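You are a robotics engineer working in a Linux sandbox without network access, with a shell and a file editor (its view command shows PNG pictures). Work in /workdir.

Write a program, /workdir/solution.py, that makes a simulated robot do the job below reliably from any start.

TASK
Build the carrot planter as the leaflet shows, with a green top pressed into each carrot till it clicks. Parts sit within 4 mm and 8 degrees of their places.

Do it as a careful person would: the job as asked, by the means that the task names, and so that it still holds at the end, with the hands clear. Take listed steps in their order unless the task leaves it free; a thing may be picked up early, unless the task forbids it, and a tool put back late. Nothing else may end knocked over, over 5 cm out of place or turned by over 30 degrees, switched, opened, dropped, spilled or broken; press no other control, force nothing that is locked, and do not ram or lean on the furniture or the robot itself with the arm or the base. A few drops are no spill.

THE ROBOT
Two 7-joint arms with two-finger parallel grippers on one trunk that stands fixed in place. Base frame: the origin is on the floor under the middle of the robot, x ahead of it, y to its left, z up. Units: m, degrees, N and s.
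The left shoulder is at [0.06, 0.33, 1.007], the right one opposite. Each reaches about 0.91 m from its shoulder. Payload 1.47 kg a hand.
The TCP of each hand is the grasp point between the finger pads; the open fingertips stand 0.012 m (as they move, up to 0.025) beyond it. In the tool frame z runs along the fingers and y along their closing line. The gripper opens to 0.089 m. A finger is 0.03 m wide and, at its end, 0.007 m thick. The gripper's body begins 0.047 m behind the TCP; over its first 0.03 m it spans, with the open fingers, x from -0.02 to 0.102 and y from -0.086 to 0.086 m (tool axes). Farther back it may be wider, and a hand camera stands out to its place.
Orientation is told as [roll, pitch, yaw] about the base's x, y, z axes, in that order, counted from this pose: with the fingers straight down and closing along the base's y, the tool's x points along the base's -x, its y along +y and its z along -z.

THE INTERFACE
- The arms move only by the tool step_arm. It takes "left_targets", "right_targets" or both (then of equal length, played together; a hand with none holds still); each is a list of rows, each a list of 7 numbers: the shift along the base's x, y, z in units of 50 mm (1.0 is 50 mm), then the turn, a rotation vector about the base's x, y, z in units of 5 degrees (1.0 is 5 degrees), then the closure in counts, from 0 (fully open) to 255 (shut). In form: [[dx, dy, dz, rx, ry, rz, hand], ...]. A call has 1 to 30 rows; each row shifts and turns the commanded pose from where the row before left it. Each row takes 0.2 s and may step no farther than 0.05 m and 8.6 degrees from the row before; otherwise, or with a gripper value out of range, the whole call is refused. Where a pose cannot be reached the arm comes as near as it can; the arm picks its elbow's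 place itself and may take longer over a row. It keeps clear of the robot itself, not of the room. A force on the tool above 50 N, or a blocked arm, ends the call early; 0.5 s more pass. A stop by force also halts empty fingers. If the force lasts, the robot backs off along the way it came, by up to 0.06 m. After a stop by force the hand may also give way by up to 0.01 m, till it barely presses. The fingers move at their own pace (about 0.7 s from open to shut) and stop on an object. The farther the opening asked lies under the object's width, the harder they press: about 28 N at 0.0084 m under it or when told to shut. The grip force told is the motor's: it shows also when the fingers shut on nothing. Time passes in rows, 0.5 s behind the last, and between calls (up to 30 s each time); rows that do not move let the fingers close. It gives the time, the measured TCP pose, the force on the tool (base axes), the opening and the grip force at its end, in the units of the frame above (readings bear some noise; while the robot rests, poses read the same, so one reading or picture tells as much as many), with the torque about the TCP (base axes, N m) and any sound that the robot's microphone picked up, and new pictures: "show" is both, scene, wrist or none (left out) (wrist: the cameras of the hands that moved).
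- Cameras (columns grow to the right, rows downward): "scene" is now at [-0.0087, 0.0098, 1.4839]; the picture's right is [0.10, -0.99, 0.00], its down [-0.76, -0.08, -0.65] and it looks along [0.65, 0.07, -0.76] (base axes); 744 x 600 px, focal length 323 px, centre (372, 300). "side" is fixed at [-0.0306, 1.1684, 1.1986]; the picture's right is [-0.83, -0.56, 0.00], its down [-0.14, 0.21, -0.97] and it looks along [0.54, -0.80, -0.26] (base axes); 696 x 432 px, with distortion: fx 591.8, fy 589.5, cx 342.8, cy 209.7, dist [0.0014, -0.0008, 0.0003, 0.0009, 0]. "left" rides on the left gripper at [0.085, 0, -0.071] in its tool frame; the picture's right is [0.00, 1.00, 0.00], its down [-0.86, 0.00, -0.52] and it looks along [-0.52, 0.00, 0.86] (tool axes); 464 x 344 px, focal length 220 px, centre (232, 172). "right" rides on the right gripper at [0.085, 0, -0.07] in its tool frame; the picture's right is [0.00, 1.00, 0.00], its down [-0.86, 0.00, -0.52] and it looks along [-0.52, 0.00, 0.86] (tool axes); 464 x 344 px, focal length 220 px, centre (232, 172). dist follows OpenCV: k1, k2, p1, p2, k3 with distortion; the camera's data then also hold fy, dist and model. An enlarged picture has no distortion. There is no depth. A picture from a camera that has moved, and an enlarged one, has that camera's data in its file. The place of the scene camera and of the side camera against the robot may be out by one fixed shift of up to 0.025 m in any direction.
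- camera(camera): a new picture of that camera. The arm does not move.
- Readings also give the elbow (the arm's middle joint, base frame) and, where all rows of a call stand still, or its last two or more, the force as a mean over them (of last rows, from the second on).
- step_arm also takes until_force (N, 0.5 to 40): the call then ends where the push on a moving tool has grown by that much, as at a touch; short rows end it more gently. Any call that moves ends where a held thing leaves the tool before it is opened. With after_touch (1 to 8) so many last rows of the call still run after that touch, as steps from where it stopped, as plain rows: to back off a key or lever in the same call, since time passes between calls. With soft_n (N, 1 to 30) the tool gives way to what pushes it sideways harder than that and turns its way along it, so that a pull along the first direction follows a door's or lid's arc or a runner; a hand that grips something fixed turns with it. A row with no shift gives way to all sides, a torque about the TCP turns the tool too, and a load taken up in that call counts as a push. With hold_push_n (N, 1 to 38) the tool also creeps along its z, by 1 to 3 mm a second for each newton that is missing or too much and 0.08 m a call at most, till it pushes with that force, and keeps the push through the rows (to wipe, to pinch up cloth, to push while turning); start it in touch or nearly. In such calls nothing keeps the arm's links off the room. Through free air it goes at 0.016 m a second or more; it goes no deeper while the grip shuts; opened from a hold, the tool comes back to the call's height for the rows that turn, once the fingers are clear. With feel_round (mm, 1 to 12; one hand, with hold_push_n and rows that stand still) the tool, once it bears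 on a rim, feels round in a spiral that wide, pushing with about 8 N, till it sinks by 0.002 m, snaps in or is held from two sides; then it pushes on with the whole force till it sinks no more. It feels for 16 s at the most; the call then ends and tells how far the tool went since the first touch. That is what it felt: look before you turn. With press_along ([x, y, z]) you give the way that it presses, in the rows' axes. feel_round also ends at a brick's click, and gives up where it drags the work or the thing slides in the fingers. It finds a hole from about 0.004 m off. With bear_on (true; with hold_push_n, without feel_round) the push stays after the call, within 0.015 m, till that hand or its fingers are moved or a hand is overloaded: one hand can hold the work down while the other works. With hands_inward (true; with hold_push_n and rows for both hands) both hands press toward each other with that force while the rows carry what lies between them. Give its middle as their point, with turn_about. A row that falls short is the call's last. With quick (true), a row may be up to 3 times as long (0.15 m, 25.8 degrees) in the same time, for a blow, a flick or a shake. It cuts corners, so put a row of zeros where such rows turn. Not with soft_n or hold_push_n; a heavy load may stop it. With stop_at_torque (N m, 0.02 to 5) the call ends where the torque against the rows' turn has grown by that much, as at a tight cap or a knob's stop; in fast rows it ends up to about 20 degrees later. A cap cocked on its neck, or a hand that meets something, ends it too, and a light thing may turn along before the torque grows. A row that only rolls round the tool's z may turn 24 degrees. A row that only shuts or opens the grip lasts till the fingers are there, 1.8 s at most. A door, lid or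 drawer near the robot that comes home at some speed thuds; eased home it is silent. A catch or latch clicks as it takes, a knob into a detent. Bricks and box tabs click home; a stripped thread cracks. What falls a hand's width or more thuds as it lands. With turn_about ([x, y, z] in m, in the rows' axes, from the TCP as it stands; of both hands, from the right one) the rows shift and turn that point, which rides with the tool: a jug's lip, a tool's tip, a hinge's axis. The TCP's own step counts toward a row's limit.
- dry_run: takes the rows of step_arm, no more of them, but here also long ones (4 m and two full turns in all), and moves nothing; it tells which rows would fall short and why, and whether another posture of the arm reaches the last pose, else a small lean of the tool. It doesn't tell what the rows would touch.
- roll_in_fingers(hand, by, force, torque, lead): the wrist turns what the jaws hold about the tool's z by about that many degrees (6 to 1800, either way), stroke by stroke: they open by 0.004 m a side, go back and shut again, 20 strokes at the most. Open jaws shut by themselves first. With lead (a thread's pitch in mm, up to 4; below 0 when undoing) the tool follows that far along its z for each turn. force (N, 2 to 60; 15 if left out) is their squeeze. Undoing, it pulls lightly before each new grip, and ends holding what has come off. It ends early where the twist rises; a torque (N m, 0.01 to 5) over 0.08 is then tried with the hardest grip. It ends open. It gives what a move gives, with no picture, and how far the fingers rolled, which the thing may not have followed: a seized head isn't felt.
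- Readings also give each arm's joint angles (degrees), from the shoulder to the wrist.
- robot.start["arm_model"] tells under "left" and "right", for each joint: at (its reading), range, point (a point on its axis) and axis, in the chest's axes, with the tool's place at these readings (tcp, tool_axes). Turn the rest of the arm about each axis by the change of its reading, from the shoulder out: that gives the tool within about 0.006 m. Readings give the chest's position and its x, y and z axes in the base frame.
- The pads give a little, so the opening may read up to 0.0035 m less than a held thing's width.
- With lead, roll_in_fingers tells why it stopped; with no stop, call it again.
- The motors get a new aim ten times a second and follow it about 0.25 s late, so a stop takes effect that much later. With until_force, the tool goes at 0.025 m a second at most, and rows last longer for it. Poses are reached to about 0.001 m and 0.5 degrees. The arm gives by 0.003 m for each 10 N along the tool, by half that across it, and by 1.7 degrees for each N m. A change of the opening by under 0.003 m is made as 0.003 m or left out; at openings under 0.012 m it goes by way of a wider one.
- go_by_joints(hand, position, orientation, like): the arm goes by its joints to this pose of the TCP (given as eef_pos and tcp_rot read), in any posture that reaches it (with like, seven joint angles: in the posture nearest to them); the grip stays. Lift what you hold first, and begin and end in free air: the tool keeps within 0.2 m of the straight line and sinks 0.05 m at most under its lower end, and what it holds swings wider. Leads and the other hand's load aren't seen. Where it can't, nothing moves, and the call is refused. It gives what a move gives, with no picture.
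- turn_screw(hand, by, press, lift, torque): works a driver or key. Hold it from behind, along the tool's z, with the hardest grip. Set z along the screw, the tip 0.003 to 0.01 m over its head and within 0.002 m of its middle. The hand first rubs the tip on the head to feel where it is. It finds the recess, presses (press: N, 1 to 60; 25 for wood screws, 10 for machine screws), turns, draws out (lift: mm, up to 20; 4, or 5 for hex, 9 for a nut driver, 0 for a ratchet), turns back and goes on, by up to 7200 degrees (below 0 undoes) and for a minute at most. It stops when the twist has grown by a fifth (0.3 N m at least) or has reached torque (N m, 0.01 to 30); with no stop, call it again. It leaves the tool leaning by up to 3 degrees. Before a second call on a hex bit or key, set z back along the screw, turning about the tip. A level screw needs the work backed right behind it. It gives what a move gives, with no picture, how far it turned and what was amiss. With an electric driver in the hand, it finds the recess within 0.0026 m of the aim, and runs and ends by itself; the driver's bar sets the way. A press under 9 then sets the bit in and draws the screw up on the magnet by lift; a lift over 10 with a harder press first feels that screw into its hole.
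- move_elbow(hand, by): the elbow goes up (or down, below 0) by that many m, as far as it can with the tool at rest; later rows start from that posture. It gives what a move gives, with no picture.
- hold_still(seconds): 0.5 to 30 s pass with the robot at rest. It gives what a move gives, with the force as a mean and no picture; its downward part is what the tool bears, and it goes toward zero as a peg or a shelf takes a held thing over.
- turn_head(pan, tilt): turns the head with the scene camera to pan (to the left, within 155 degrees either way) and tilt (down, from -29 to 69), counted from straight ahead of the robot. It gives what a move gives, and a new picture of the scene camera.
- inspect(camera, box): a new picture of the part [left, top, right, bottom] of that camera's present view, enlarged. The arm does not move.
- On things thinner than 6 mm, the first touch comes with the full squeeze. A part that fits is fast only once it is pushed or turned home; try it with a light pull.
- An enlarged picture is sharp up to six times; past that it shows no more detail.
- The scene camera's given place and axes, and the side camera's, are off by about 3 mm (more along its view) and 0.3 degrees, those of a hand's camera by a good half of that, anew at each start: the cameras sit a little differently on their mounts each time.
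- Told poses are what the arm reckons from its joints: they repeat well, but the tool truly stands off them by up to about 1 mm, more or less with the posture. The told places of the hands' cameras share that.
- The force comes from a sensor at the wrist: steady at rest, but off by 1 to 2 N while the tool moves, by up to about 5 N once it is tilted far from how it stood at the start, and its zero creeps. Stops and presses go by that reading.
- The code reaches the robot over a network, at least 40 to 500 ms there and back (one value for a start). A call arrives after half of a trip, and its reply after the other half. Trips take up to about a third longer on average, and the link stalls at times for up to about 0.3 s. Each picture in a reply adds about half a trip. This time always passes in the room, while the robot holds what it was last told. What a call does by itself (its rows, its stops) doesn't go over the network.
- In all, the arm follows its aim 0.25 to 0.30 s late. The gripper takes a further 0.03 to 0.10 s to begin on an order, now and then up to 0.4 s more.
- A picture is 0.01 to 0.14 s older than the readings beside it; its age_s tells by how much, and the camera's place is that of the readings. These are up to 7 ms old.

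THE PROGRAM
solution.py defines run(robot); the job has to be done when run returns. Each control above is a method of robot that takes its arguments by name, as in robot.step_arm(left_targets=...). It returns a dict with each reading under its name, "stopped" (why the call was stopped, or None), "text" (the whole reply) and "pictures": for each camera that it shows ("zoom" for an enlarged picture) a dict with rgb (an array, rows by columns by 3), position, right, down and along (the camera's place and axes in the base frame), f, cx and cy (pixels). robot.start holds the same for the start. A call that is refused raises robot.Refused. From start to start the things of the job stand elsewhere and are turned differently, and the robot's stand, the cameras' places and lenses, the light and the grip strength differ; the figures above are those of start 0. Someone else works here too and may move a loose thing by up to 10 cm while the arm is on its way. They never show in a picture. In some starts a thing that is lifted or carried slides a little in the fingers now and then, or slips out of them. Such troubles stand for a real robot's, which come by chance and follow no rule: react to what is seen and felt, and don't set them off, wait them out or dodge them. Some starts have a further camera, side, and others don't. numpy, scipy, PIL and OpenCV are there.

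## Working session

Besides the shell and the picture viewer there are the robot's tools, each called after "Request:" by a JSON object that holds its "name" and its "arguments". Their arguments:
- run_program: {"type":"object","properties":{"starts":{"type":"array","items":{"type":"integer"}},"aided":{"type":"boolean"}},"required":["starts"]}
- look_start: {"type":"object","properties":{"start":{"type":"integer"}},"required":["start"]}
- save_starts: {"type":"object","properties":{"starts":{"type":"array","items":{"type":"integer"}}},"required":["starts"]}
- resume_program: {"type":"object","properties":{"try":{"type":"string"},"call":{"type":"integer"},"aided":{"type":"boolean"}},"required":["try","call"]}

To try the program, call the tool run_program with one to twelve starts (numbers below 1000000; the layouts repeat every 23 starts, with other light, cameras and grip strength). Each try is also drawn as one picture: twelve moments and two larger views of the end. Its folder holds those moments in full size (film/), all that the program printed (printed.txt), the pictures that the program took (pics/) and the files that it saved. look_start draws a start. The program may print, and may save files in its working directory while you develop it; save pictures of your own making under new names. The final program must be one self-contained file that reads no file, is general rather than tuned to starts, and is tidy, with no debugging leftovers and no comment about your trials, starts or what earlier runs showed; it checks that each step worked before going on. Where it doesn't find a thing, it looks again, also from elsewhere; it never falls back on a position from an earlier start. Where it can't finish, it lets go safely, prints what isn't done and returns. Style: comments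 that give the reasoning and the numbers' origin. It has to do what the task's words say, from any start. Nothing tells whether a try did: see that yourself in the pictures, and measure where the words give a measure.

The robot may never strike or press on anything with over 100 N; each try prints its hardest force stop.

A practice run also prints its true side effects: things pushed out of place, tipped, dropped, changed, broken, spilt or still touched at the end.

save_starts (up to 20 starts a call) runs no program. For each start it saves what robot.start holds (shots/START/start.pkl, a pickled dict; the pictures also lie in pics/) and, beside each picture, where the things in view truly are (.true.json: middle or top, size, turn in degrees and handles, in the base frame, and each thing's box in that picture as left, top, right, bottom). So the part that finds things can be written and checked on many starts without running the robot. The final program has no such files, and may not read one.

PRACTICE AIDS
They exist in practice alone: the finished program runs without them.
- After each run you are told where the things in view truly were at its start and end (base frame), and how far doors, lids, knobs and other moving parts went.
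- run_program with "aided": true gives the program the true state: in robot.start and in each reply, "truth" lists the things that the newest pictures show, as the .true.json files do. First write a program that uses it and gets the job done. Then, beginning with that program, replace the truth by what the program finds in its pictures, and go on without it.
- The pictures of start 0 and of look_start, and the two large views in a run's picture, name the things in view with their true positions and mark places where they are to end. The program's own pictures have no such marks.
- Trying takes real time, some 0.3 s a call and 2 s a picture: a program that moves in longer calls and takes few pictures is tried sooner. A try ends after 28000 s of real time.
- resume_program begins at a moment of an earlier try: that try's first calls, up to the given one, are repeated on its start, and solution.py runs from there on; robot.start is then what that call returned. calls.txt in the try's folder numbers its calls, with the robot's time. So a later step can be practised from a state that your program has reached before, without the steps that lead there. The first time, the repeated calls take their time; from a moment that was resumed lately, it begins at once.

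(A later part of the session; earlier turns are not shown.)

Request:
{"name": "run_program", "arguments": {"starts": [100,101,102,103,104,105,106,107,108,109,110,111]}}

```text
start 100: the program ran to its end; ended at 1133 s after 735 calls; force stops 0; side effects: none; picture: runs/044_start100/film.png
truly, at the start (base frame, m): long side panel middle [0.493, -0.079, 0.775], turned -96.0 degrees; short end panel middle [0.48, 0.173, 0.775], turned -96.0 degrees; long side panel middle [0.447, -0.075, 0.775], turned -96.0 degrees; short end panel middle [0.487, 0.253, 0.775], turned -96.0 degrees; soil board middle [0.384, -0.069, 0.764], turned -96.0 degrees; wooden carrot middle [0.392, 0.136, 0.76], turned -156.0 degrees; wooden carrot middle [0.528, 0.195, 0.76], turned 156.0 degrees; wooden carrot middle [0.73, 0.277, 0.754], turned 132.0 degrees; wooden carrot middle [0.726, 0.22, 0.754], turned -49.0 degrees; wooden carrot middle [0.445, 0.222, 0.76], turned -23.0 degrees; garden sign middle [0.601, -0.381, 0.811], turned -96.0 degrees; carrot top middle [0.407, -0.348, 0.754], turned -49.0 degrees; carrot top middle [0.652, -0.466, 0.746], turned -13.0 degrees; carrot top middle [0.634, -0.422, 0.752], turned 78.0 degrees; carrot top middle [0.565, -0.343, 0.754], turned -71.0 degrees; carrot top middle [0.551, -0.462, 0.754], turned 120.0 degrees
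truly, at the end (base frame, m): long side panel middle [0.612, -0.071, 0.791], turned -95.0 degrees; short end panel middle [0.574, -0.191, 0.791], turned -6.0 degrees; long side panel middle [0.561, -0.066, 0.791], turned -96.0 degrees; short end panel middle [0.598, 0.054, 0.791], turned 174.0 degrees; soil board middle [0.587, -0.068, 0.822], turned 84.0 degrees; wooden carrot middle [0.595, 0.015, 0.806], turned 116.0 degrees; wooden carrot middle [0.578, -0.152, 0.806], turned -100.0 degrees; wooden carrot middle [0.587, -0.069, 0.806], turned 132.0 degrees; wooden carrot middle [0.583, -0.111, 0.806], turned -8.0 degrees; wooden carrot middle [0.591, -0.027, 0.806], turned -32.0 degrees; garden sign middle [0.57, -0.234, 0.827], turned -96.0 degrees; carrot top middle [0.595, 0.015, 0.876], turned 84.0 degrees; carrot top middle [0.579, -0.152, 0.876], turned 84.0 degrees; carrot top middle [0.583, -0.11, 0.876], turned 84.0 degrees; carrot top middle [0.587, -0.069, 0.876], turned 85.0 degrees; carrot top middle [0.591, -0.026, 0.876], turned 84.0 degrees
Setback: the carrot has left the fingers
The planter is built.

start 101: the program ran to its end; ended at 1258 s after 782 calls; force stops 0; side effects: none; picture: runs/044_start101/film.png
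truly, at the start (base frame, m): long side panel middle [0.608, -0.093, 0.775], turned -96.0 degrees; short end panel middle [0.596, 0.159, 0.775], turned -96.0 degrees; long side panel middle [0.563, -0.088, 0.775], turned -96.0 degrees; short end panel middle [0.604, 0.239, 0.775], turned -96.0 degrees; soil board middle [0.499, -0.082, 0.764], turned -96.0 degrees; wooden carrot middle [0.56, 0.286, 0.76], turned -157.0 degrees; wooden carrot middle [0.631, 0.222, 0.76], turned 12.0 degrees; wooden carrot middle [0.482, 0.148, 0.76], turned 104.0 degrees; wooden carrot middle [0.666, 0.179, 0.76], turned -12.0 degrees; wooden carrot middle [0.654, 0.386, 0.752], turned 120.0 degrees; garden sign middle [0.715, -0.396, 0.811], turned -96.0 degrees; carrot top middle [0.63, -0.342, 0.78], turned -96.0 degrees; carrot top middle [0.671, -0.407, 0.754], turned -165.0 degrees; carrot top middle [0.618, -0.461, 0.78], turned -96.0 degrees; carrot top middle [0.765, -0.351, 0.751], turned 143.0 degrees; carrot top middle [0.67, -0.454, 0.754], turned -54.0 degrees
truly, at the end (base frame, m): long side panel middle [0.728, -0.085, 0.791], turned -96.0 degrees; short end panel middle [0.715, 0.04, 0.791], turned -6.0 degrees; long side panel middle [0.676, -0.08, 0.791], turned -96.0 degrees; short end panel middle [0.69, -0.204, 0.791], turned 174.0 degrees; soil board middle [0.703, -0.082, 0.822], turned -96.0 degrees; wooden carrot middle [0.703, -0.082, 0.806], turned 107.0 degrees; wooden carrot middle [0.698, -0.124, 0.806], turned -116.0 degrees; wooden carrot middle [0.711, 0.001, 0.806], turned 85.0 degrees; wooden carrot middle [0.694, -0.165, 0.806], turned -94.0 degrees; wooden carrot middle [0.706, -0.04, 0.806], turned 94.0 degrees; garden sign middle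 [0.686, -0.249, 0.827], turned -96.0 degrees; carrot top middle [0.711, 0.001, 0.876], turned -96.0 degrees; carrot top middle [0.698, -0.124, 0.876], turned 84.0 degrees; carrot top middle [0.706, -0.04, 0.876], turned -96.0 degrees; carrot top middle [0.694, -0.165, 0.876], turned 84.0 degrees; carrot top middle [0.703, -0.082, 0.876], turned 84.0 degrees
The planter is built.

start 102: the program ran to its end; ended at 1443 s after 911 calls; force stops 0; side effects: none; picture: runs/044_start102/film.png
truly, at the start (base frame, m): long side panel middle [0.505, 0.073, 0.775], turned -88.0 degrees; short end panel middle [0.46, 0.322, 0.775], turned -88.0 degrees; long side panel middle [0.459, 0.072, 0.775], turned -88.0 degrees; short end panel middle [0.458, 0.402, 0.775], turned -88.0 degrees; soil board middle [0.395, 0.07, 0.764], turned -88.0 degrees; wooden carrot middle [0.381, 0.345, 0.76], turned 120.0 degrees; wooden carrot middle [0.394, 0.461, 0.76], turned -153.0 degrees; wooden carrot middle [0.508, 0.39, 0.76], turned -178.0 degrees; wooden carrot middle [0.459, 0.585, 0.752], turned -63.0 degrees; wooden carrot middle [0.423, 0.289, 0.76], turned 28.0 degrees; garden sign middle [0.651, -0.212, 0.811], turned -88.0 degrees; carrot top middle [0.617, -0.166, 0.754], turned -5.0 degrees; carrot top middle [0.699, -0.278, 0.749], turned -11.0 degrees; carrot top middle [0.453, -0.201, 0.754], turned -153.0 degrees; carrot top middle [0.607, -0.232, 0.754], turned -32.0 degrees; carrot top middle [0.7, -0.176, 0.749], turned 170.0 degrees
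truly, at the end (base frame, m): long side panel middle [0.622, 0.097, 0.791], turned -88.0 degrees; short end panel middle [0.593, 0.219, 0.791], turned -178.0 degrees; long side panel middle [0.571, 0.095, 0.791], turned -88.0 degrees; short end panel middle [0.6, -0.027, 0.791], turned 2.0 degrees; soil board middle [0.597, 0.096, 0.822], turned 92.0 degrees; wooden carrot middle [0.596, 0.138, 0.806], turned -17.0 degrees; wooden carrot middle [0.596, 0.096, 0.806], turned -37.0 degrees; wooden carrot middle [0.594, 0.18, 0.806], turned 96.0 degrees; wooden carrot middle [0.599, 0.013, 0.806], turned -45.0 degrees; wooden carrot middle [0.598, 0.054, 0.806], turned -15.0 degrees; garden sign middle [0.602, -0.071, 0.827], turned -88.0 degrees; carrot top middle [0.598, 0.054, 0.876], turned 92.0 degrees; carrot top middle [0.596, 0.096, 0.876], turned 92.0 degrees; carrot top middle [0.599, 0.013, 0.876], turned 92.0 degrees; carrot top middle [0.594, 0.18, 0.876], turned 92.0 degrees; carrot top middle [0.596, 0.138, 0.876], turned 92.0 degrees
Setback: the jaws haven't closed well on the top
Setback: the top has left the fingers
Setback: the top has left the fingers
The planter is built.

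start 103: the program ran to its end; ended at 1451 s after 786 calls; force stops 0; side effects: none; picture: runs/044_start103/film.png
truly, at the start (base frame, m): long side panel middle [0.509, 0.065, 0.775], turned -94.0 degrees; short end panel middle [0.487, 0.317, 0.775], turned -94.0 degrees; long side panel middle [0.463, 0.068, 0.775], turned -94.0 degrees; short end panel middle [0.492, 0.397, 0.775], turned -94.0 degrees; soil board middle [0.399, 0.072, 0.764], turned -94.0 degrees; wooden carrot middle [0.433, 0.334, 0.76], turned -139.0 degrees; wooden carrot middle [0.539, 0.396, 0.76], turned 18.0 degrees; wooden carrot middle [0.513, 0.234, 0.762], turned -171.0 degrees; wooden carrot middle [0.459, 0.452, 0.76], turned -36.0 degrees; wooden carrot middle [0.743, 0.454, 0.752], turned -145.0 degrees; garden sign middle [0.628, -0.233, 0.811], turned -94.0 degrees; carrot top middle [0.677, -0.239, 0.749], turned -4.0 degrees; carrot top middle [0.698, -0.195, 0.746], turned 113.0 degrees; carrot top middle [0.437, -0.236, 0.754], turned -12.0 degrees; carrot top middle [0.696, -0.283, 0.746], turned 70.0 degrees; carrot top middle [0.427, -0.304, 0.754], turned -130.0 degrees
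truly, at the end (base frame, m): long side panel middle [0.629, 0.077, 0.791], turned -94.0 degrees; short end panel middle [0.611, 0.202, 0.791], turned -4.0 degrees; long side panel middle [0.576, 0.081, 0.791], turned -94.0 degrees; short end panel middle [0.595, -0.043, 0.791], turned -4.0 degrees; soil board middle [0.603, 0.078, 0.822], turned -94.0 degrees; wooden carrot middle [0.605, 0.121, 0.806], turned -75.0 degrees; wooden carrot middle [0.608, 0.162, 0.806], turned -61.0 degrees; wooden carrot middle [0.602, 0.078, 0.806], turned 51.0 degrees; wooden carrot middle [0.597, -0.005, 0.806], turned 85.0 degrees; wooden carrot middle [0.6, 0.037, 0.806], turned -128.0 degrees; garden sign middle [0.592, -0.088, 0.827], turned -93.0 degrees; carrot top middle [0.608, 0.163, 0.876], turned 87.0 degrees; carrot top middle [0.602, 0.078, 0.876], turned 86.0 degrees; carrot top middle [0.605, 0.12, 0.876], turned 87.0 degrees; carrot top middle [0.597, -0.005, 0.876], turned 87.0 degrees; carrot top middle [0.6, 0.037, 0.876], turned 86.0 degrees
Setback: the top is not where it was
The planter is built.

start 104: the program ran to its end; ended at 1257 s after 831 calls; force stops 0; side effects: none; picture: runs/044_start104/film.png
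truly, at the start (base frame, m): long side panel middle [0.502, -0.098, 0.775], turned -94.0 degrees; short end panel middle [0.481, 0.154, 0.775], turned -94.0 degrees; long side panel middle [0.456, -0.095, 0.775], turned -94.0 degrees; short end panel middle [0.486, 0.234, 0.775], turned -94.0 degrees; soil board middle [0.392, -0.091, 0.764], turned -94.0 degrees; wooden carrot middle [0.433, 0.277, 0.763], turned -113.0 degrees; wooden carrot middle [0.528, 0.3, 0.76], turned 18.0 degrees; wooden carrot middle [0.545, 0.097, 0.76], turned -70.0 degrees; wooden carrot middle [0.385, 0.1, 0.76], turned -100.0 degrees; wooden carrot middle [0.622, 0.367, 0.752], turned 125.0 degrees; garden sign middle [0.619, -0.397, 0.811], turned -94.0 degrees; carrot top middle [0.421, -0.419, 0.754], turned 160.0 degrees; carrot top middle [0.674, -0.436, 0.746], turned 24.0 degrees; carrot top middle [0.588, -0.461, 0.754], turned -7.0 degrees; carrot top middle [0.579, -0.402, 0.754], turned 155.0 degrees; carrot top middle [0.462, -0.431, 0.78], turned -94.0 degrees
truly, at the end (base frame, m): long side panel middle [0.621, -0.086, 0.791], turned -94.0 degrees; short end panel middle [0.588, -0.207, 0.791], turned -4.0 degrees; long side panel middle [0.569, -0.082, 0.791], turned -94.0 degrees; short end panel middle [0.603, 0.038, 0.791], turned -4.0 degrees; soil board middle [0.596, -0.084, 0.822], turned -94.0 degrees; wooden carrot middle [0.596, -0.085, 0.806], turned 75.0 degrees; wooden carrot middle [0.593, -0.126, 0.806], turned 71.0 degrees; wooden carrot middle [0.589, -0.168, 0.806], turned 61.0 degrees; wooden carrot middle [0.598, -0.042, 0.806], turned 178.0 degrees; wooden carrot middle [0.601, 0.0, 0.806], turned 168.0 degrees; garden sign middle [0.584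, -0.251, 0.827], turned -94.0 degrees; carrot top middle [0.593, -0.126, 0.876], turned 86.0 degrees; carrot top middle [0.598, -0.042, 0.876], turned 86.0 degrees; carrot top middle [0.596, -0.084, 0.876], turned 86.0 degrees; carrot top middle [0.589, -0.168, 0.876], turned 86.0 degrees; carrot top middle [0.601, 0.0, 0.876], turned 86.0 degrees
Setback: the carrot has left the fingers
The planter is built.

start 105: the program ran to its end; ended at 1371 s after 744 calls; force stops 0; side effects: none; picture: runs/044_start105/film.png
truly, at the start (base frame, m): long side panel middle [0.595, 0.005, 0.775], turned -84.0 degrees; short end panel middle [0.532, 0.25, 0.775], turned -84.0 degrees; long side panel middle [0.549, 0.001, 0.775], turned -84.0 degrees; short end panel middle [0.524, 0.33, 0.775], turned -84.0 degrees; soil board middle [0.485, -0.006, 0.764], turned -84.0 degrees; wooden carrot middle [0.427, 0.322, 0.76], turned -32.0 degrees; wooden carrot middle [0.585, 0.388, 0.76], turned -167.0 degrees; wooden carrot middle [0.455, 0.208, 0.76], turned -33.0 degrees; wooden carrot middle [0.716, 0.434, 0.759], turned -148.0 degrees; wooden carrot middle [0.744, 0.245, 0.76], turned 5.0 degrees; garden sign middle [0.76, -0.27, 0.811], turned -84.0 degrees; carrot top middle [0.723, -0.352, 0.754], turned -40.0 degrees; carrot top middle [0.558, -0.24, 0.754], turned 32.0 degrees; carrot top middle [0.568, -0.304, 0.754], turned -15.0 degrees; carrot top middle [0.604, -0.27, 0.78], turned -84.0 degrees; carrot top middle [0.703, -0.253, 0.754], turned -173.0 degrees
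truly, at the end (base frame, m): long side panel middle [0.71, 0.036, 0.791], turned -84.0 degrees; short end panel middle [0.672, 0.156, 0.791], turned 6.0 degrees; long side panel middle [0.658, 0.032, 0.791], turned -84.0 degrees; short end panel middle [0.697, -0.088, 0.791], turned -174.0 degrees; soil board middle [0.684, 0.034, 0.822], turned -84.0 degrees; wooden carrot middle [0.684, 0.034, 0.806], turned 1.0 degrees; wooden carrot middle [0.688, -0.008, 0.806], turned 106.0 degrees; wooden carrot middle [0.693, -0.049, 0.806], turned 141.0 degrees; wooden carrot middle [0.679, 0.076, 0.806], turned 76.0 degrees; wooden carrot middle [0.675, 0.118, 0.806], turned -7.0 degrees; garden sign middle [0.701, -0.131, 0.827], turned -84.0 degrees; carrot top middle [0.679, 0.076, 0.876], turned 96.0 degrees; carrot top middle [0.693, -0.049, 0.876], turned 96.0 degrees; carrot top middle [0.684, 0.034, 0.876], turned 96.0 degrees; carrot top middle [0.688, -0.008, 0.876], turned -84.0 degrees; carrot top middle [0.675, 0.118, 0.876], turned 96.0 degrees
The planter is built.

start 106: the program ran to its end; ended at 1632 s after 840 calls; force stops 0; side effects: none; picture: runs/044_start106/film.png
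truly, at the start (base frame, m): long side panel middle [0.557, -0.007, 0.775], turned -96.0 degrees; short end panel middle [0.543, 0.246, 0.775], turned -96.0 degrees; long side panel middle [0.511, -0.002, 0.775], turned -96.0 degrees; short end panel middle [0.551, 0.326, 0.775], turned -96.0 degrees; soil board middle [0.447, 0.004, 0.764], turned -96.0 degrees; wooden carrot middle [0.692, 0.188, 0.76], turned 75.0 degrees; wooden carrot middle [0.686, 0.157, 0.776], turned -96.0 degrees; wooden carrot middle [0.598, 0.261, 0.76], turned 2.0 degrees; wooden carrot middle [0.475, 0.303, 0.76], turned -15.0 degrees; wooden carrot middle [0.746, 0.448, 0.752], turned -130.0 degrees; garden sign middle [0.665, -0.308, 0.811], turned -96.0 degrees; carrot top middle [0.607, -0.332, 0.754], turned 165.0 degrees; carrot top middle [0.612, -0.25, 0.754], turned 24.0 degrees; carrot top middle [0.727, -0.33, 0.746], turned -168.0 degrees; carrot top middle [0.472, -0.333, 0.754], turned -178.0 degrees; carrot top middle [0.507, -0.338, 0.78], turned -96.0 degrees
truly, at the end (base frame, m): long side panel middle [0.676, 0.002, 0.791], turned -96.0 degrees; short end panel middle [0.639, -0.118, 0.791], turned -5.0 degrees; long side panel middle [0.624, 0.006, 0.791], turned -96.0 degrees; short end panel middle [0.663, 0.126, 0.791], turned -6.0 degrees; soil board middle [0.65, 0.005, 0.822], turned -96.0 degrees; wooden carrot middle [0.642, -0.079, 0.806], turned 125.0 degrees; wooden carrot middle [0.659, 0.088, 0.806], turned -61.0 degrees; wooden carrot middle [0.646, -0.038, 0.806], turned 136.0 degrees; wooden carrot middle [0.65, 0.004, 0.806], turned 106.0 degrees; wooden carrot middle [0.654, 0.046, 0.806], turned -9.0 degrees; garden sign middle [0.634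, -0.162, 0.827], turned -96.0 degrees; carrot top middle [0.642, -0.079, 0.876], turned 85.0 degrees; carrot top middle [0.646, -0.038, 0.876], turned 84.0 degrees; carrot top middle [0.654, 0.046, 0.876], turned 84.0 degrees; carrot top middle [0.659, 0.088, 0.876], turned 85.0 degrees; carrot top middle [0.65, 0.004, 0.876], turned 85.0 degrees
Setback: the carrot is not where it was
The planter is built.

start 107: the program ran to its end; ended at 1453 s after 834 calls; force stops 0; side effects: none; picture: runs/044_start107/film.png
truly, at the start (base frame, m): long side panel middle [0.527, 0.053, 0.775], turned -94.0 degrees; short end panel middle [0.505, 0.305, 0.775], turned -94.0 degrees; long side panel middle [0.481, 0.056, 0.775], turned -94.0 degrees; short end panel middle [0.51, 0.384, 0.775], turned -94.0 degrees; soil board middle [0.418, 0.06, 0.764], turned -94.0 degrees; wooden carrot middle [0.726, 0.202, 0.752], turned 172.0 degrees; wooden carrot middle [0.514, 0.241, 0.76], turned 56.0 degrees; wooden carrot middle [0.775, 0.39, 0.752], turned -161.0 degrees; wooden carrot middle [0.57, 0.396, 0.76], turned 165.0 degrees; wooden carrot middle [0.396, 0.274, 0.76], turned 99.0 degrees; garden sign middle [0.646, -0.245, 0.811], turned -94.0 degrees; carrot top middle [0.697, -0.246, 0.748], turned -4.0 degrees; carrot top middle [0.595, -0.33, 0.754], turned -157.0 degrees; carrot top middle [0.453, -0.205, 0.754], turned 162.0 degrees; carrot top middle [0.594, -0.278, 0.754], turned 31.0 degrees; carrot top middle [0.601, -0.227, 0.754], turned -24.0 degrees
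truly, at the end (base frame, m): long side panel middle [0.646, 0.065, 0.791], turned -94.0 degrees; short end panel middle [0.613, -0.056, 0.791], turned -4.0 degrees; long side panel middle [0.594, 0.069, 0.791], turned -94.0 degrees; short end panel middle [0.628, 0.19, 0.791], turned -4.0 degrees; soil board middle [0.621, 0.066, 0.822], turned -94.0 degrees; wooden carrot middle [0.626, 0.151, 0.806], turned 41.0 degrees; wooden carrot middle [0.621, 0.066, 0.806], turned 53.0 degrees; wooden carrot middle [0.618, 0.025, 0.806], turned 171.0 degrees; wooden carrot middle [0.623, 0.109, 0.806], turned -10.0 degrees; wooden carrot middle [0.615, -0.018, 0.806], turned 93.0 degrees; garden sign middle [0.61, -0.1, 0.827], turned -94.0 degrees; carrot top middle [0.626, 0.151, 0.876], turned 87.0 degrees; carrot top middle [0.615, -0.018, 0.876], turned 87.0 degrees; carrot top middle [0.618, 0.025, 0.876], turned 87.0 degrees; carrot top middle [0.621, 0.066, 0.876], turned 87.0 degrees; carrot top middle [0.623, 0.109, 0.876], turned 86.0 degrees
The planter is built.

start 108: the program ran to its end; ended at 1322 s after 816 calls; force stops 0; side effects: none; picture: runs/044_start108/film.png
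truly, at the start (base frame, m): long side panel middle [0.574, 0.03, 0.775], turned -97.0 degrees; short end panel middle [0.565, 0.283, 0.775], turned -97.0 degrees; long side panel middle [0.528, 0.035, 0.775], turned -97.0 degrees; short end panel middle [0.574, 0.362, 0.775], turned -97.0 degrees; soil board middle [0.465, 0.043, 0.764], turned -97.0 degrees; wooden carrot middle [0.529, 0.394, 0.76], turned 162.0 degrees; wooden carrot middle [0.487, 0.204, 0.76], turned -66.0 degrees; wooden carrot middle [0.626, 0.256, 0.76], turned -143.0 degrees; wooden carrot middle [0.645, 0.417, 0.76], turned 132.0 degrees; wooden carrot middle [0.843, 0.422, 0.752], turned -165.0 degrees; garden sign middle [0.677, -0.274, 0.811], turned -97.0 degrees; carrot top middle [0.639, -0.257, 0.754], turned 2.0 degrees; carrot top middle [0.488, -0.202, 0.754], turned 155.0 degrees; carrot top middle [0.719, -0.36, 0.751], turned 102.0 degrees; carrot top middle [0.621, -0.316, 0.754], turned 146.0 degrees; carrot top middle [0.48, -0.326, 0.754], turned -13.0 degrees
truly, at the end (base frame, m): long side panel middle [0.694, 0.036, 0.791], turned -96.0 degrees; short end panel middle [0.653, -0.083, 0.791], turned -7.0 degrees; long side panel middle [0.642, 0.043, 0.791], turned -97.0 degrees; short end panel middle [0.682, 0.162, 0.791], turned -7.0 degrees; soil board middle [0.668, 0.039, 0.822], turned -97.0 degrees; wooden carrot middle [0.668, 0.039, 0.806], turned 6.0 degrees; wooden carrot middle [0.658, -0.045, 0.806], turned 123.0 degrees; wooden carrot middle [0.673, 0.081, 0.806], turned 30.0 degrees; wooden carrot middle [0.664, -0.002, 0.806], turned 98.0 degrees; wooden carrot middle [0.677, 0.123, 0.806], turned -158.0 degrees; garden sign middle [0.648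, -0.126, 0.827], turned -97.0 degrees; carrot top middle [0.673, 0.081, 0.876], turned 84.0 degrees; carrot top middle [0.668, 0.039, 0.876], turned 84.0 degrees; carrot top middle [0.664, -0.002, 0.876], turned 84.0 degrees; carrot top middle [0.677, 0.123, 0.876], turned 83.0 degrees; carrot top middle [0.658, -0.044, 0.876], turned 84.0 degrees
Setback: the top is not where it was
The planter is built.

start 109: the program ran to its end; ended at 1308 s after 829 calls; force stops 0; side effects: none; picture: runs/044_start109/film.png
truly, at the start (base frame, m): long side panel middle [0.598, -0.003, 0.775], turned -93.0 degrees; short end panel middle [0.575, 0.249, 0.775], turned -93.0 degrees; long side panel middle [0.552, 0.0, 0.775], turned -93.0 degrees; short end panel middle [0.58, 0.329, 0.775], turned -93.0 degrees; soil board middle [0.488, 0.004, 0.764], turned -93.0 degrees; wooden carrot middle [0.627, 0.378, 0.76], turned 173.0 degrees; wooden carrot middle [0.491, 0.221, 0.76], turned 115.0 degrees; wooden carrot middle [0.727, 0.393, 0.76], turned 90.0 degrees; wooden carrot middle [0.846, 0.33, 0.752], turned 173.0 degrees; wooden carrot middle [0.494, 0.277, 0.76], turned 144.0 degrees; garden sign middle [0.718, -0.301, 0.811], turned -93.0 degrees; carrot top middle [0.668, -0.272, 0.754], turned 33.0 degrees; carrot top middle [0.517, -0.284, 0.754], turned 168.0 degrees; carrot top middle [0.656, -0.379, 0.754], turned 8.0 degrees; carrot top middle [0.782, -0.291, 0.749], turned -75.0 degrees; carrot top middle [0.701, -0.38, 0.754], turned 84.0 degrees
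truly, at the end (base frame, m): long side panel middle [0.717, 0.01, 0.791], turned -93.0 degrees; short end panel middle [0.684, -0.111, 0.791], turned -3.0 degrees; long side panel middle [0.665, 0.013, 0.791], turned -93.0 degrees; short end panel middle [0.698, 0.134, 0.791], turned -3.0 degrees; soil board middle [0.692, 0.012, 0.822], turned 87.0 degrees; wooden carrot middle [0.691, 0.012, 0.806], turned 88.0 degrees; wooden carrot middle [0.689, -0.03, 0.806], turned 130.0 degrees; wooden carrot middle [0.696, 0.095, 0.806], turned 38.0 degrees; wooden carrot middle [0.687, -0.072, 0.806], turned -179.0 degrees; wooden carrot middle [0.694, 0.053, 0.806], turned 19.0 degrees; garden sign middle [0.681, -0.155, 0.827], turned -93.0 degrees; carrot top middle [0.687, -0.072, 0.876], turned 87.0 degrees; carrot top middle [0.689, -0.03, 0.876], turned 86.0 degrees; carrot top middle [0.692, 0.012, 0.876], turned 87.0 degrees; carrot top middle [0.696, 0.095, 0.876], turned 86.0 degrees; carrot top middle [0.694, 0.054, 0.876], turned 87.0 degrees
The planter is built.

start 110: the program ran to its end; ended at 1252 s after 776 calls; force stops 0; side effects: none; picture: runs/044_start110/film.png
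truly, at the start (base frame, m): long side panel middle [0.543, -0.036, 0.775], turned -97.0 degrees; short end panel middle [0.534, 0.217, 0.775], turned -97.0 degrees; long side panel middle [0.497, -0.03, 0.775], turned -97.0 degrees; short end panel middle [0.544, 0.296, 0.775], turned -97.0 degrees; soil board middle [0.434, -0.023, 0.764], turned -97.0 degrees; wooden carrot middle [0.826, 0.253, 0.752], turned 151.0 degrees; wooden carrot middle [0.584, 0.311, 0.76], turned 168.0 degrees; wooden carrot middle [0.498, 0.157, 0.76], turned 29.0 degrees; wooden carrot middle [0.411, 0.199, 0.759], turned -130.0 degrees; wooden carrot middle [0.573, 0.18, 0.76], turned 9.0 degrees; garden sign middle [0.645, -0.34, 0.811], turned -97.0 degrees; carrot top middle [0.595, -0.36, 0.754], turned -35.0 degrees; carrot top middle [0.605, -0.289, 0.754], turned -128.0 degrees; carrot top middle [0.593, -0.423, 0.754], turned 15.0 degrees; carrot top middle [0.704, -0.36, 0.748], turned 58.0 degrees; carrot top middle [0.454, -0.328, 0.754], turned -12.0 degrees
truly, at the end (base frame, m): long side panel middle [0.611, -0.024, 0.791], turned -97.0 degrees; short end panel middle [0.622, -0.149, 0.791], turned 173.0 degrees; long side panel middle [0.663, -0.029, 0.791], turned 83.0 degrees; short end panel middle [0.651, 0.095, 0.791], turned 173.0 degrees; soil board middle [0.637, -0.027, 0.822], turned 83.0 degrees; wooden carrot middle [0.627, -0.111, 0.806], turned 154.0 degrees; wooden carrot middle [0.642, 0.015, 0.806], turned 105.0 degrees; wooden carrot middle [0.637, -0.026, 0.806], turned 110.0 degrees; wooden carrot middle [0.647, 0.057, 0.806], turned 78.0 degrees; wooden carrot middle [0.632, -0.068, 0.806], turned 57.0 degrees; garden sign middle [0.617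, -0.192, 0.827], turned -97.0 degrees; carrot top middle [0.627, -0.111, 0.876], turned 83.0 degrees; carrot top middle [0.632, -0.068, 0.876], turned 83.0 degrees; carrot top middle [0.637, -0.026, 0.876], turned 83.0 degrees; carrot top middle [0.642, 0.015, 0.876], turned 83.0 degrees; carrot top middle [0.647, 0.057, 0.876], turned 83.0 degrees
Setback: the carrot has left the fingers
The planter is built.

start 111: the program ran to its end; ended at 3081 s after 1783 calls; force stops 0; side effects: none; picture: runs/044_start111/film.png
truly, at the start (base frame, m): long side panel middle [0.498, 0.136, 0.775], turned -85.0 degrees; short end panel middle [0.437, 0.382, 0.775], turned -85.0 degrees; long side panel middle [0.452, 0.132, 0.775], turned -85.0 degrees; short end panel middle [0.43, 0.461, 0.775], turned -85.0 degrees; soil board middle [0.388, 0.126, 0.764], turned -85.0 degrees; wooden carrot middle [0.607, 0.392, 0.798], turned -85.0 degrees; wooden carrot middle [0.601, 0.452, 0.798], turned -85.0 degrees; wooden carrot middle [0.33, 0.391, 0.76], turned 18.0 degrees; wooden carrot middle [0.706, 0.359, 0.752], turned 131.0 degrees; wooden carrot middle [0.434, 0.303, 0.76], turned 84.0 degrees; garden sign middle [0.661, -0.14, 0.811], turned -85.0 degrees; carrot top middle [0.48, -0.148, 0.778], turned 180.0 degrees; carrot top middle [0.696, -0.177, 0.752], turned -89.0 degrees; carrot top middle [0.468, -0.191, 0.754], turned -25.0 degrees; carrot top middle [0.65, -0.214, 0.754], turned -17.0 degrees; carrot top middle [0.615, -0.145, 0.754], turned -44.0 degrees
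truly, at the end (base frame, m): long side panel middle [0.614, 0.166, 0.791], turned -85.0 degrees; short end panel middle [0.599, 0.042, 0.791], turned 5.0 degrees; long side panel middle [0.562, 0.162, 0.791], turned -85.0 degrees; short end panel middle [0.577, 0.287, 0.791], turned 5.0 degrees; soil board middle [0.588, 0.164, 0.822], turned 95.0 degrees; wooden carrot middle [0.596, 0.08, 0.806], turned 172.0 degrees; wooden carrot middle [0.592, 0.123, 0.806], turned 42.0 degrees; wooden carrot middle [0.588, 0.164, 0.806], turned -36.0 degrees; wooden carrot middle [0.58, 0.248, 0.806], turned 46.0 degrees; wooden carrot middle [0.584, 0.206, 0.806], turned -2.0 degrees; garden sign middle [0.992, -0.157, 0.745], turned -18.0 degrees; carrot top middle [0.596, 0.08, 0.876], turned 95.0 degrees; carrot top middle [0.584, 0.206, 0.876], turned 95.0 degrees; carrot top middle [0.588, 0.164, 0.876], turned 96.0 degrees; carrot top middle [0.592, 0.123, 0.876], turned 95.0 degrees; carrot top middle [0.58, 0.248, 0.876], turned 95.0 degrees
Setback: the carrot has left the fingers
Setback: the top has left the fingers
Setback: the sign has left the fingers
Setback: the sign is not where it was
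Setback: the sign is not where it was
Setback: no sign is seen that can be taken
Setback: no sign is seen that can be taken
Setback: no sign is seen that can be taken
Setback: no sign is seen that can be taken
Setback: no sign is seen that can be taken
Setback: no sign is seen that can be taken
Setback: the sign is not where it was
Setback: no sign is seen that can be taken
Setback: no sign is seen that can be taken
Setback: no sign is seen that can be taken
Setback: no sign is seen that can be taken
Setback: no sign is seen that can be taken
Setback: no sign is seen that can be taken
Setback: no sign is seen that can be taken
Setback: no sign is seen that can be taken
Setback: the sign is not where it was
Setback: no sign is seen that can be taken
Setback: no sign is seen that can be taken
Setback: no sign is seen that can be taken
Setback: no sign is seen that can be taken
Not done: sign not put in
```

```bash
cd /workdir; ls runs/044_start111 runs/044_start111/film; awk '{t=$2; if (t-p>14) print $0, t-p; p=t}' runs/044_start111/calls.txt | tr '\n' ';'; cmp solution.py dev/final_044.py
```

```text
runs/044_start111:
calls.txt
film
film.png
pics
printed.txt
solution.py

runs/044_start111/film:
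00_0s.png
01_97s.png
02_162s.png
03_317s.png
04_486s.png
05_826s.png
06_1019s.png
07_1394s.png
08_1718s.png
09_2346s.png
10_2739s.png
11_3081s.png
36 78.4 s step_arm 32.4;1303 2343.9 s step_arm 14.1;1357 2432.7 s step_arm 15.6;
```

View /workdir/runs/044_start111/film.png

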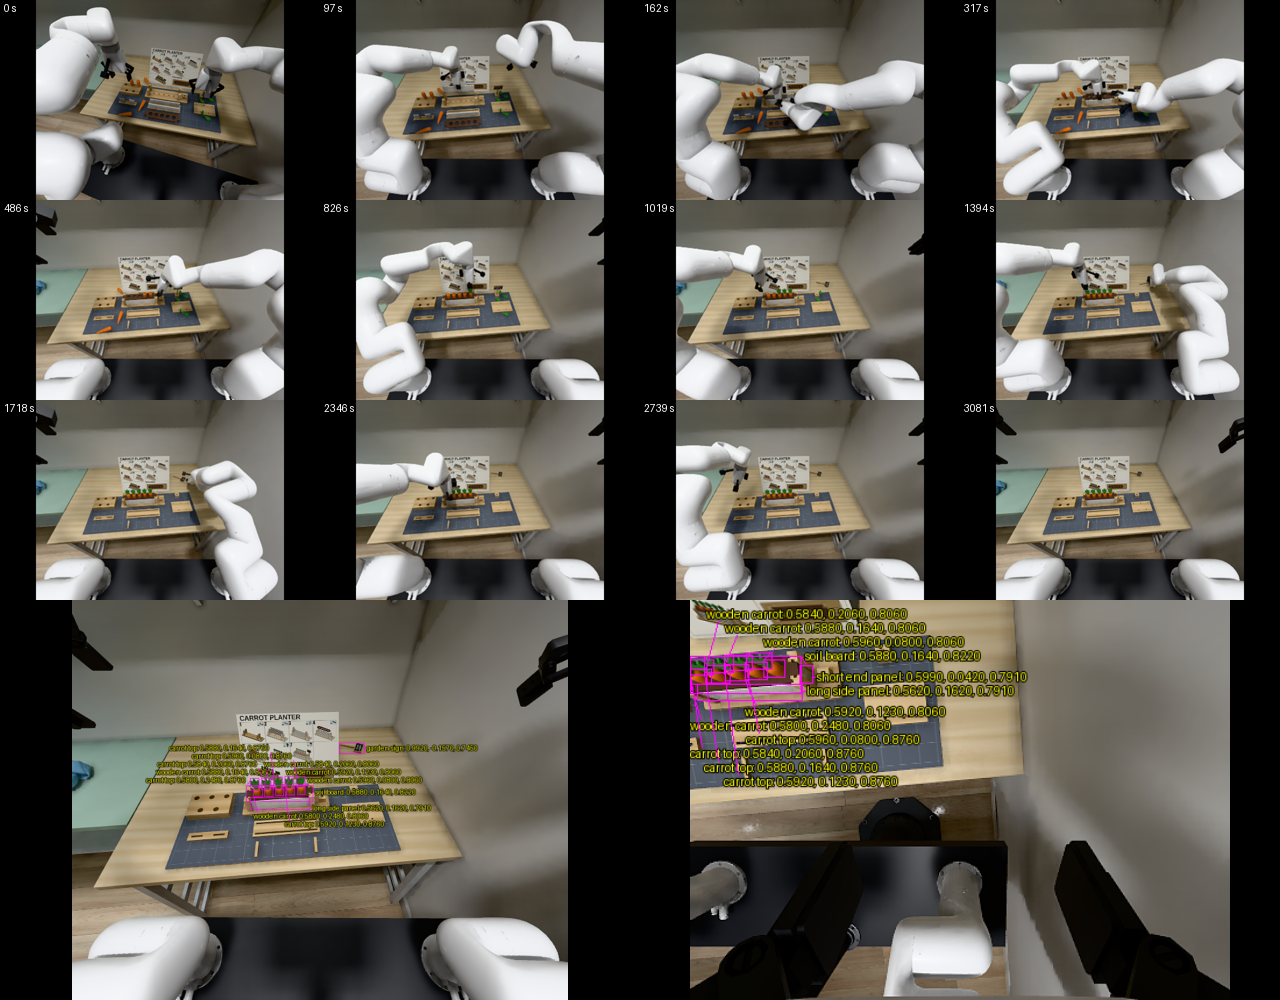

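```bash
cd /workdir && sed -n 1,345p src/50_rig.py
```

```text
# ----------------------------------------------------------------------------------------------------------
# Moving and looking
# ----------------------------------------------------------------------------------------------------------

class Setback(Exception):
    """Something went wrong that a fresh look and another try may mend."""


class Refusal(Setback):
    """The robot has refused a call, and nothing has moved."""


class Part:
    """One part: its pose T (None while unknown), and its place in the planter once it is built in.

    A `doubtful` pose only says where to look first. `tries` lists the hand and the pinch of each attempt since the
    part came to lie where it does.
    """

    def __init__(self, kind, T):
        self.kind, self.T, self.place = kind, T, None
        self.tries, self.shoves, self.clicked, self.doubtful = [], 0, False, True

    @property
    def solids(self):
        return placed(self.T, self.kind.solids)

    @property
    def middle(self):
        return apply(self.T, self.kind.middle)


class Rig:
    """The robot among the parts. All poses that go in and out are in the kit's frame."""

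    def __init__(self, robot, parts):
        self.robot, self.readings, self.parts = robot, robot.start, parts
        self.calibration, self.room = Calibration(), ROOM
        # What the hands were last told, in the base frame: rows count from there and not from where they are.
        self.aims, self.closure = {hand: self.told(hand) for hand in HANDS}, dict.fromkeys(HANDS, 0)
        # For a hand that holds a part: the part, and its pose in the tool's frame.
        self.held = {}
        self.snapped, self.lenses = False, dict(robot.start["pictures"])

    def call(self, control, **arguments):
        try:
            reply = getattr(self.robot, control)(**arguments)
        except self.robot.Refused as refusal:
            raise Refusal(f"{control} was refused: {refusal}") from None
        if "left_eef_pos" in reply:
            self.readings = reply
            self.snapped |= any(sound in reply["text"].partition("heard:")[2] for sound in ("snap", "click"))
            for hand, (part, seat) in self.held.items():
                part.T = self.tool(hand) @ seat
                if self.opening(hand) < EMPTY or "left the tool" in (reply["stopped"] or ""):
                    self.held, self.aims, part.T, part.tries = {}, {side: self.told(side) for side in HANDS}, None, []
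                    raise Setback(f"the {part.kind.name} has left the fingers")
        return reply

    def told(self, hand):
        R = Rotation.from_euler("xyz", self.readings[hand + "_tcp_rot"], degrees=True).as_matrix() @ FINGERS_DOWN
        return pose(1000 * np.array(self.readings[hand + "_eef_pos"]), R)

    def tool(self, hand):
        return self.calibration.base @ self.told(hand)

    def aim(self, hand):
        return self.calibration.base @ self.aims[hand]

    def joints(self, hand):
        return np.array(self.readings[hand + "_joint angles"], float)

    def opening(self, hand):
        return 1000 * self.readings[hand + "_opening"]

    def force(self, hand):
        return self.calibration.base[:3, :3] @ self.readings[hand + "_ft_force"]

    def frames(self, hand, joints):
        return self.calibration.base @ link_frames(hand, joints)

    def body(self, hand, joints=None):
        """The solids of an arm with its hand, as it stands or at the given joint angles."""
        frames = self.frames(hand, self.joints(hand) if joints is None else joints)
        return np.concatenate([arm_solids(hand, frames), placed(self.calibration.base, COLUMN[hand]),
                               placed(self.tool(hand) if joints is None else frames[4],
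                                      hand_solids(self.opening(hand)))])

    def occupant(self, place):
        return next((part for part in self.parts if part.place is place), None)

    def others(self, *left_out):
        return [part.solids for part in self.parts if part.T is not None and part not in left_out]

    def scenery(self, *left_out):
        """All solids but the arms and the given parts."""
        return np.concatenate([KIT.solids, self.room, placed(self.calibration.base, TRUNK), *self.others(*left_out)])

    def clearance(self, hand, joints, obstacles, carried=None):
        """How far the arm, and the solids that it carries, stay from the obstacles and from the arm itself."""
        frames = self.frames(hand, joints)
        links = arm_solids(hand, frames)
        column = np.broadcast_to(placed(self.calibration.base, COLUMN[hand]), links[:, :1].shape)
        inner = placed(inv(frames[4]), np.concatenate([column, links[:, :7]], 1))
        least = np.minimum(gaps(links, obstacles, 50) - 10, gaps(inner, hand_solids(60), 40))
        if carried is not None:
            least = np.minimum(least, gaps(placed(frames[4], carried), obstacles, 30))
        return least

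    def posture(self, hand, way, obstacles, near):
        """The cheapest joint angles for a row of tool poses that are to be passed in straight lines, and the cost."""
        chain, cost = [], 0.0
        for T in way:
            family = postures(hand, inv(self.calibration.base) @ T)
            if not len(family):
                return None, np.inf
            if chain:
                jumps = np.linalg.norm(chain[-1][:, None] - family, axis=2)
                cost = cost + np.where(jumps.min(1) > 60, np.inf, (jumps.min(1) / 30) ** 2)
                chain.append(family[jumps.argmin(1)])
            else:
                chain.append(evenly(family, 50))
        chain = np.array(chain)
        spare = np.minimum(chain - JOINT_LOW, JOINT_HIGH - chain).min(0)
        obstacles = np.concatenate([obstacles, self.body(OTHER[hand], np.append(REST, 0))])
        clear = self.clearance(hand, chain.reshape(-1, 7), obstacles).reshape(len(way), -1).min(0)
        cost += 3 * np.sum(ramp(spare, 22, 0) ** 2, 1) + np.where(clear < 5, np.inf, 4 * ramp(clear, 35, 5))
        cost += np.linalg.norm(chain[0] - near, axis=1) / 120
        # A high elbow stays off the table, and one on its own side out of the scene camera's view.
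        _, outward, up = ((link_frames(hand, chain[0])[1][:, :3, 3] - SHOULDER[hand]) * np.sign(SHOULDER[hand])).T
        cost += 2 * ramp(up, 150, -100) + 2 * ramp(outward, -50, -220)
        # To bend the wrist backward, the arm has to pass close by a singular posture.
        cost += 2 * ramp(chain[0, :, 5], 25, 5)
        return chain[:, cost.argmin()], cost.min()

    def route(self, hand, goal):
        """Joint angles to pass on the way to the goal: the shortest free path through ever more random stops."""
        part, seat = self.held.get(hand, (None, None))
        obstacles = np.concatenate([self.scenery(part), self.body(OTHER[hand])])
        carried = np.concatenate([hand_solids(self.opening(hand))] + ([placed(seat, part.kind.solids)] if part else []))
        middle = np.append(apply(seat, part.kind.middle) if part else np.zeros(3), 1)
        ends = np.array([self.joints(hand), goal])
        at_ends, tools = self.clearance(hand, ends, obstacles, carried), self.frames(hand, ends)[4]
        if at_ends[1] < 1:
            return None

        def free(joints):
            # The ends may be tight; away from them the margin grows.
            margin = np.min(at_ends - 2 + 0.5 * np.abs(joints[:, None] - ends).max(2), 1).clip(max=berth)
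            # A part is carried low and well clear of the table's edge, so that it comes to no harm if it should slip.
            x, y, z, _ = (self.frames(hand, np.vstack([ends, joints]))[4] @ middle).T
            low = ((x > min(10 * berth - 350, x[:2].min() - 12)) & (np.abs(y) < 600) & (z < z[:2].max() + 110))[2:]
            return (self.clearance(hand, joints, obstacles, carried) >= margin) & (low | (part is None))

        def stop(scatter):
            share = np.clip(RANDOM.uniform(-0.2, 1.2), 0, 1)
            joints = ends[0] + share * (ends[1] - ends[0]) + RANDOM.normal(0, scatter, 7)
            T = self.frames(hand, joints)[4]
            T[:3, 3] = (tools[0] + share * (tools[1] - tools[0]))[:3, 3] + RANDOM.normal(0, 2 * scatter, 3)
            family = postures(hand, inv(self.calibration.base) @ raised(T, RANDOM.uniform(0, 100 + 2 * scatter)))
            return family[np.argsort(np.linalg.norm(family - joints, axis=1))[:1]]

        # The berth that is given to things and to the table's edge is wide at first, and shrinks if need be.
        stops, passable = ends, {}
        for berth, scatter in itertools.product((22, 17, 12), (3, 10, 20, 35, 50, 70)):
            lengths = np.linalg.norm(stops[:, None] - stops, axis=2)
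            lengths += 25 + lengths ** 2 / 500
            while len(passable) < 8 * len(stops):
                for (i, j), verdict in passable.items():
                    lengths[i, j] = lengths[j, i] = lengths[i, j] * verdict
                previous, path = dijkstra(lengths, indices=1, return_predecessors=True)[1], [0]
                while previous[path[-1]] >= 0:
                    path.append(previous[path[-1]])
                if len(path) == 1:
                    break
                for i, j in itertools.pairwise(path):
                    if (i, j) not in passable:
                        line = np.linspace(stops[i], stops[j], int(np.abs(stops[i] - stops[j]).max() / 2) + 3)
                        passable[i, j] = free(line[2::6]).all() and free(line).all()
                    if not passable[i, j]:
                        break
                else:
                    return stops[path[1:]]
            more = np.vstack([ends] + [stop(scatter) for _ in range(40)])
            stops = np.vstack([stops, more[2:][free(more)[2:]]])
        return None

    def swing(self, hand, goal):
        """Goes straight in the joints.

        go_by_joints refuses a stretch that bulges, sinks or tilts its load too much, or else takes a detour that
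        is blind to the room. So the way is cut up until each stretch is well within those limits.
        """
        start = self.joints(hand)
        tools = link_frames(hand, np.linspace(start, goal, 9))[4]
        points, reply = tools[:, :3, 3], None
        turn = sum(difference(A, B)[1] for A, B in itertools.pairwise(tools))
        if (max(turn, *np.abs(goal - start)) < 85 and points[:, 2].min() > points[::8, 2].min() - 35
                and np.linalg.norm(points - np.linspace(points[0], points[-1], 9), axis=1).max() < 150):
            euler = Rotation.from_matrix(tools[-1, :3, :3] @ FINGERS_DOWN).as_euler("xyz", degrees=True)
            try:
                reply = self.call("go_by_joints", hand=hand, position=(points[-1] / 1000).tolist(),
                                  orientation=euler.tolist(), like=goal.tolist())
            except Refusal:
                if np.abs(goal - start).max() < 8:
                    raise
        if reply is None:
            self.swing(hand, start + RANDOM.uniform(0.4, 0.6) * (goal - start))
            self.swing(hand, goal)
        elif reply["stopped"]:
            self.aims[hand] = self.told(hand)
            raise Setback(f"the {hand} arm was stopped: {reply['stopped']}")
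        else:
            self.aims[hand] = tools[-1]

    def follow(self, hand, goal):
        """Goes to the joint angles through free air, if there is a way."""
        path = self.route(hand, goal) if np.abs(goal - self.joints(hand)).max() > 0.3 else []
        for joints in [] if path is None else path:
            self.swing(hand, joints)
        return path is not None

    def travel(self, hand, goal):
        """The same, with the other arm making way if it has to."""
        if not (self.follow(hand, goal) or self.rest(OTHER[hand]) and self.follow(hand, goal)):
            raise Setback(f"the {hand} arm finds no free way")

    def rest(self, hand):
        """Folds an arm up over its shoulder, out of the other's way and of the scene camera's view."""
        if np.abs(self.joints(hand)[:6] - REST).max() < 8:
            return True
        rolls = sorted((-90, 0, 90), key=lambda roll: abs(roll - self.joints(hand)[6]))
        return any(self.follow(hand, np.append(REST, roll)) for roll in rolls)

    def make_room(self, hand, chain):
        """Takes the other arm away if it stands near any of the postures that this one is about to take."""
        if self.clearance(hand, chain, self.body(OTHER[hand]), hand_solids(FULL_OPENING)).min() < 29:
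            self.rest(OTHER[hand])

    def glide(self, hand, T, pace=20.0, **options):
        """Moves the tool straight to T, by `pace` in each row of 0.2 s. Tells whether it got there unstopped."""
        start, end = self.aims[hand], inv(self.calibration.base) @ T
        shift = end[:3, 3] - start[:3, 3]
        turn = Rotation.from_matrix(end[:3, :3] @ start[:3, :3].T).as_rotvec(degrees=True)
        count = min(30, int(max(np.linalg.norm(shift) / pace, np.linalg.norm(turn) / min(pace, 6))) + 1)
        # The robot rounds each row to 0.1 mm, which must not add up.
        steps = np.diff(np.round(np.linspace(0, shift, count + 1), 1), axis=0)
        rows = [[*(step / 50).tolist(), *(turn / count / 5).tolist(), self.closure[hand]] for step in steps]
        stopped = self.call("step_arm", **{hand + "_targets": rows}, **options)["stopped"]
        if stopped:
            share = np.clip((self.told(hand) - start)[:3, 3] @ shift / (shift @ shift + 1e-6), 0, 1)
            end = pose(start[:3, 3] + share * shift, self.told(hand)[:3, :3] if turn @ turn > 1 else end[:3, :3])
        self.aims[hand] = end
        return not stopped

    def lower(self, hand, by, pace, **options):
        return self.glide(hand, raised(self.aim(hand), -by), pace, **options)

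    def trim(self, hand, T, points):
        """Brings some points of the tool's frame right over or under the spots that the pose T gives them.

        The arm only moves in steps of about 1 mm and half a degree, but a mix of both moves the points finer.
        """
        turns = Rotation.from_rotvec(list(itertools.product((0, -0.5, 0.5, -1, 1), repeat=3)), degrees=True)
        for _ in range(3):
            now, goal, aim = self.told(hand), inv(self.calibration.base) @ T, self.aims[hand]
            misses = apply(goal, points) - now[:3, 3] - points @ now[:3, :3].T @ turns.inv().as_matrix()
            shifts = np.round(misses.mean(1))
            slants = np.degrees((turns * Rotation.from_matrix(now[:3, :3] @ goal[:3, :3].T)).magnitude())
            costs = np.linalg.norm((misses - shifts[:, None]) * (1, 1, 0.3), axis=2).max(1) + 0.15 * slants
            best = costs.argmin()
            if costs[0] < costs[best] + 0.15 and not shifts[0, :2].any():
                break
            aim = pose(aim[:3, 3] + shifts[best], turns[best].as_matrix() @ aim[:3, :3])
            self.glide(hand, self.calibration.base @ aim)

    def jaws(self, hand, opening):
        self.closure[hand] = int(round(255 * np.clip(1 - opening / FULL_OPENING, 0, 1)))
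        self.call("step_arm", **{hand + "_targets": [[0] * 6 + [self.closure[hand]]]})

    def view(self, camera, picture):
        return View(picture, self.calibration.camera_pose(camera, picture),
                    np.concatenate([self.room, *map(self.body, HANDS)]), self.calibration.balance(camera))

    def outlook(self, camera):
        """A view from where the camera is now, good for its geometry only: the picture in it is an old one."""
        view = self.view(camera, self.lenses[camera])
        if camera in HANDS:
            view.T = self.tool(camera) @ CAMERA_ON_HAND @ self.calibration.mounts[camera]
        return view

    def photograph(self, camera, points=None, learn=False):
        """A new view, registered on the kit; enlarged about the points, if any are given."""
        if points is None:
            picture = self.call("camera", camera=camera)["pictures"][camera]
        else:
            outlook = self.outlook(camera)
            pixels, scale = outlook.project(points)
            # Some of the surroundings come along, for their edges tell where the camera is.
            margin = 35 * np.median(scale)
            low, high = np.clip([pixels.min(0) - margin, pixels.max(0) + margin], 0, outlook.size)
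            half = outlook.size / 2 * max(1 / 6, *((high - low) / outlook.size))
            centre = np.clip((low + high) / 2, half, outlook.size - half)
            corners = np.round([*(centre - half), *(centre + half)]).astype(int).tolist()
            picture = self.call("inspect", camera=camera, box=corners)["pictures"]["zoom"]
        view = self.view(camera, picture)
        self.calibration.register(camera, view, self.scenery(), learn)
        return view

    def aim_camera(self, hand, points, distance, dislike, left_out=()):
        """Brings a hand's camera to where it sees the points, from a direction with little `dislike`."""
        turns = grid(np.arange(0, 360, 12), np.arange(5, 76, 10)).reshape(-1, 2)
        R = rot(EZ, turns[:, 0]) @ rot(EY, turns[:, 1])
        target, outward, scenery = points.mean(0), R[:, :, 2], self.scenery(*left_out)
        obstacles = np.concatenate([scenery, self.body(OTHER[hand])])
        blocked = np.mean([first_hit(point, outward, obstacles) < distance for point in points], 0)
        # The points are to show above the picture's middle, since the fingers cover its lower part.
        R = R[:, None] @ rot(EZ, np.arange(0, 360, 30)) @ rot(EX, 180 - 12)
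        tools = (pose(target + distance * outward[:, None], R) @ inv(CAMERA_ON_HAND)).reshape(-1, 4, 4)
        costs = np.repeat(dislike(outward) + 12 * blocked, R.shape[1]) + RANDOM.random(len(tools))
        costs += 20 * ramp(stretch(hand, inv(self.calibration.base) @ tools), 560, 660) + 20 * (tools[:, 2, 2] > 0.2)
        # Arms that have to cross seldom find a way.
        apart = (tools - self.tool(OTHER[hand]))[:, 1] @ (0, 0, -150, 1) * np.sign(SHOULDER[hand][1])
        costs += 6 * ramp(apart, 100, -50)
        obstacles, order = np.concatenate([self.scenery(), self.body(OTHER[hand])]), np.argsort(costs)[:500]
        order = order[gaps(placed(tools[order], hand_solids(FULL_OPENING)), obstacles, 40) > 35]
        options = []
        for i in order[:30]:
            chain, cost = self.posture(hand, [tools[i]], obstacles, self.joints(hand))
            if cost < np.inf:
                options.append((cost + costs[i], chain[0]))
        for _ in range(3):
            if not options:
                break
            joints = min(options, key=lambda option: option[0])[1]
            if self.follow(hand, joints):
                return True
            options = [option for option in options if np.linalg.norm(option[1] - joints) > 50]
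        return False
```

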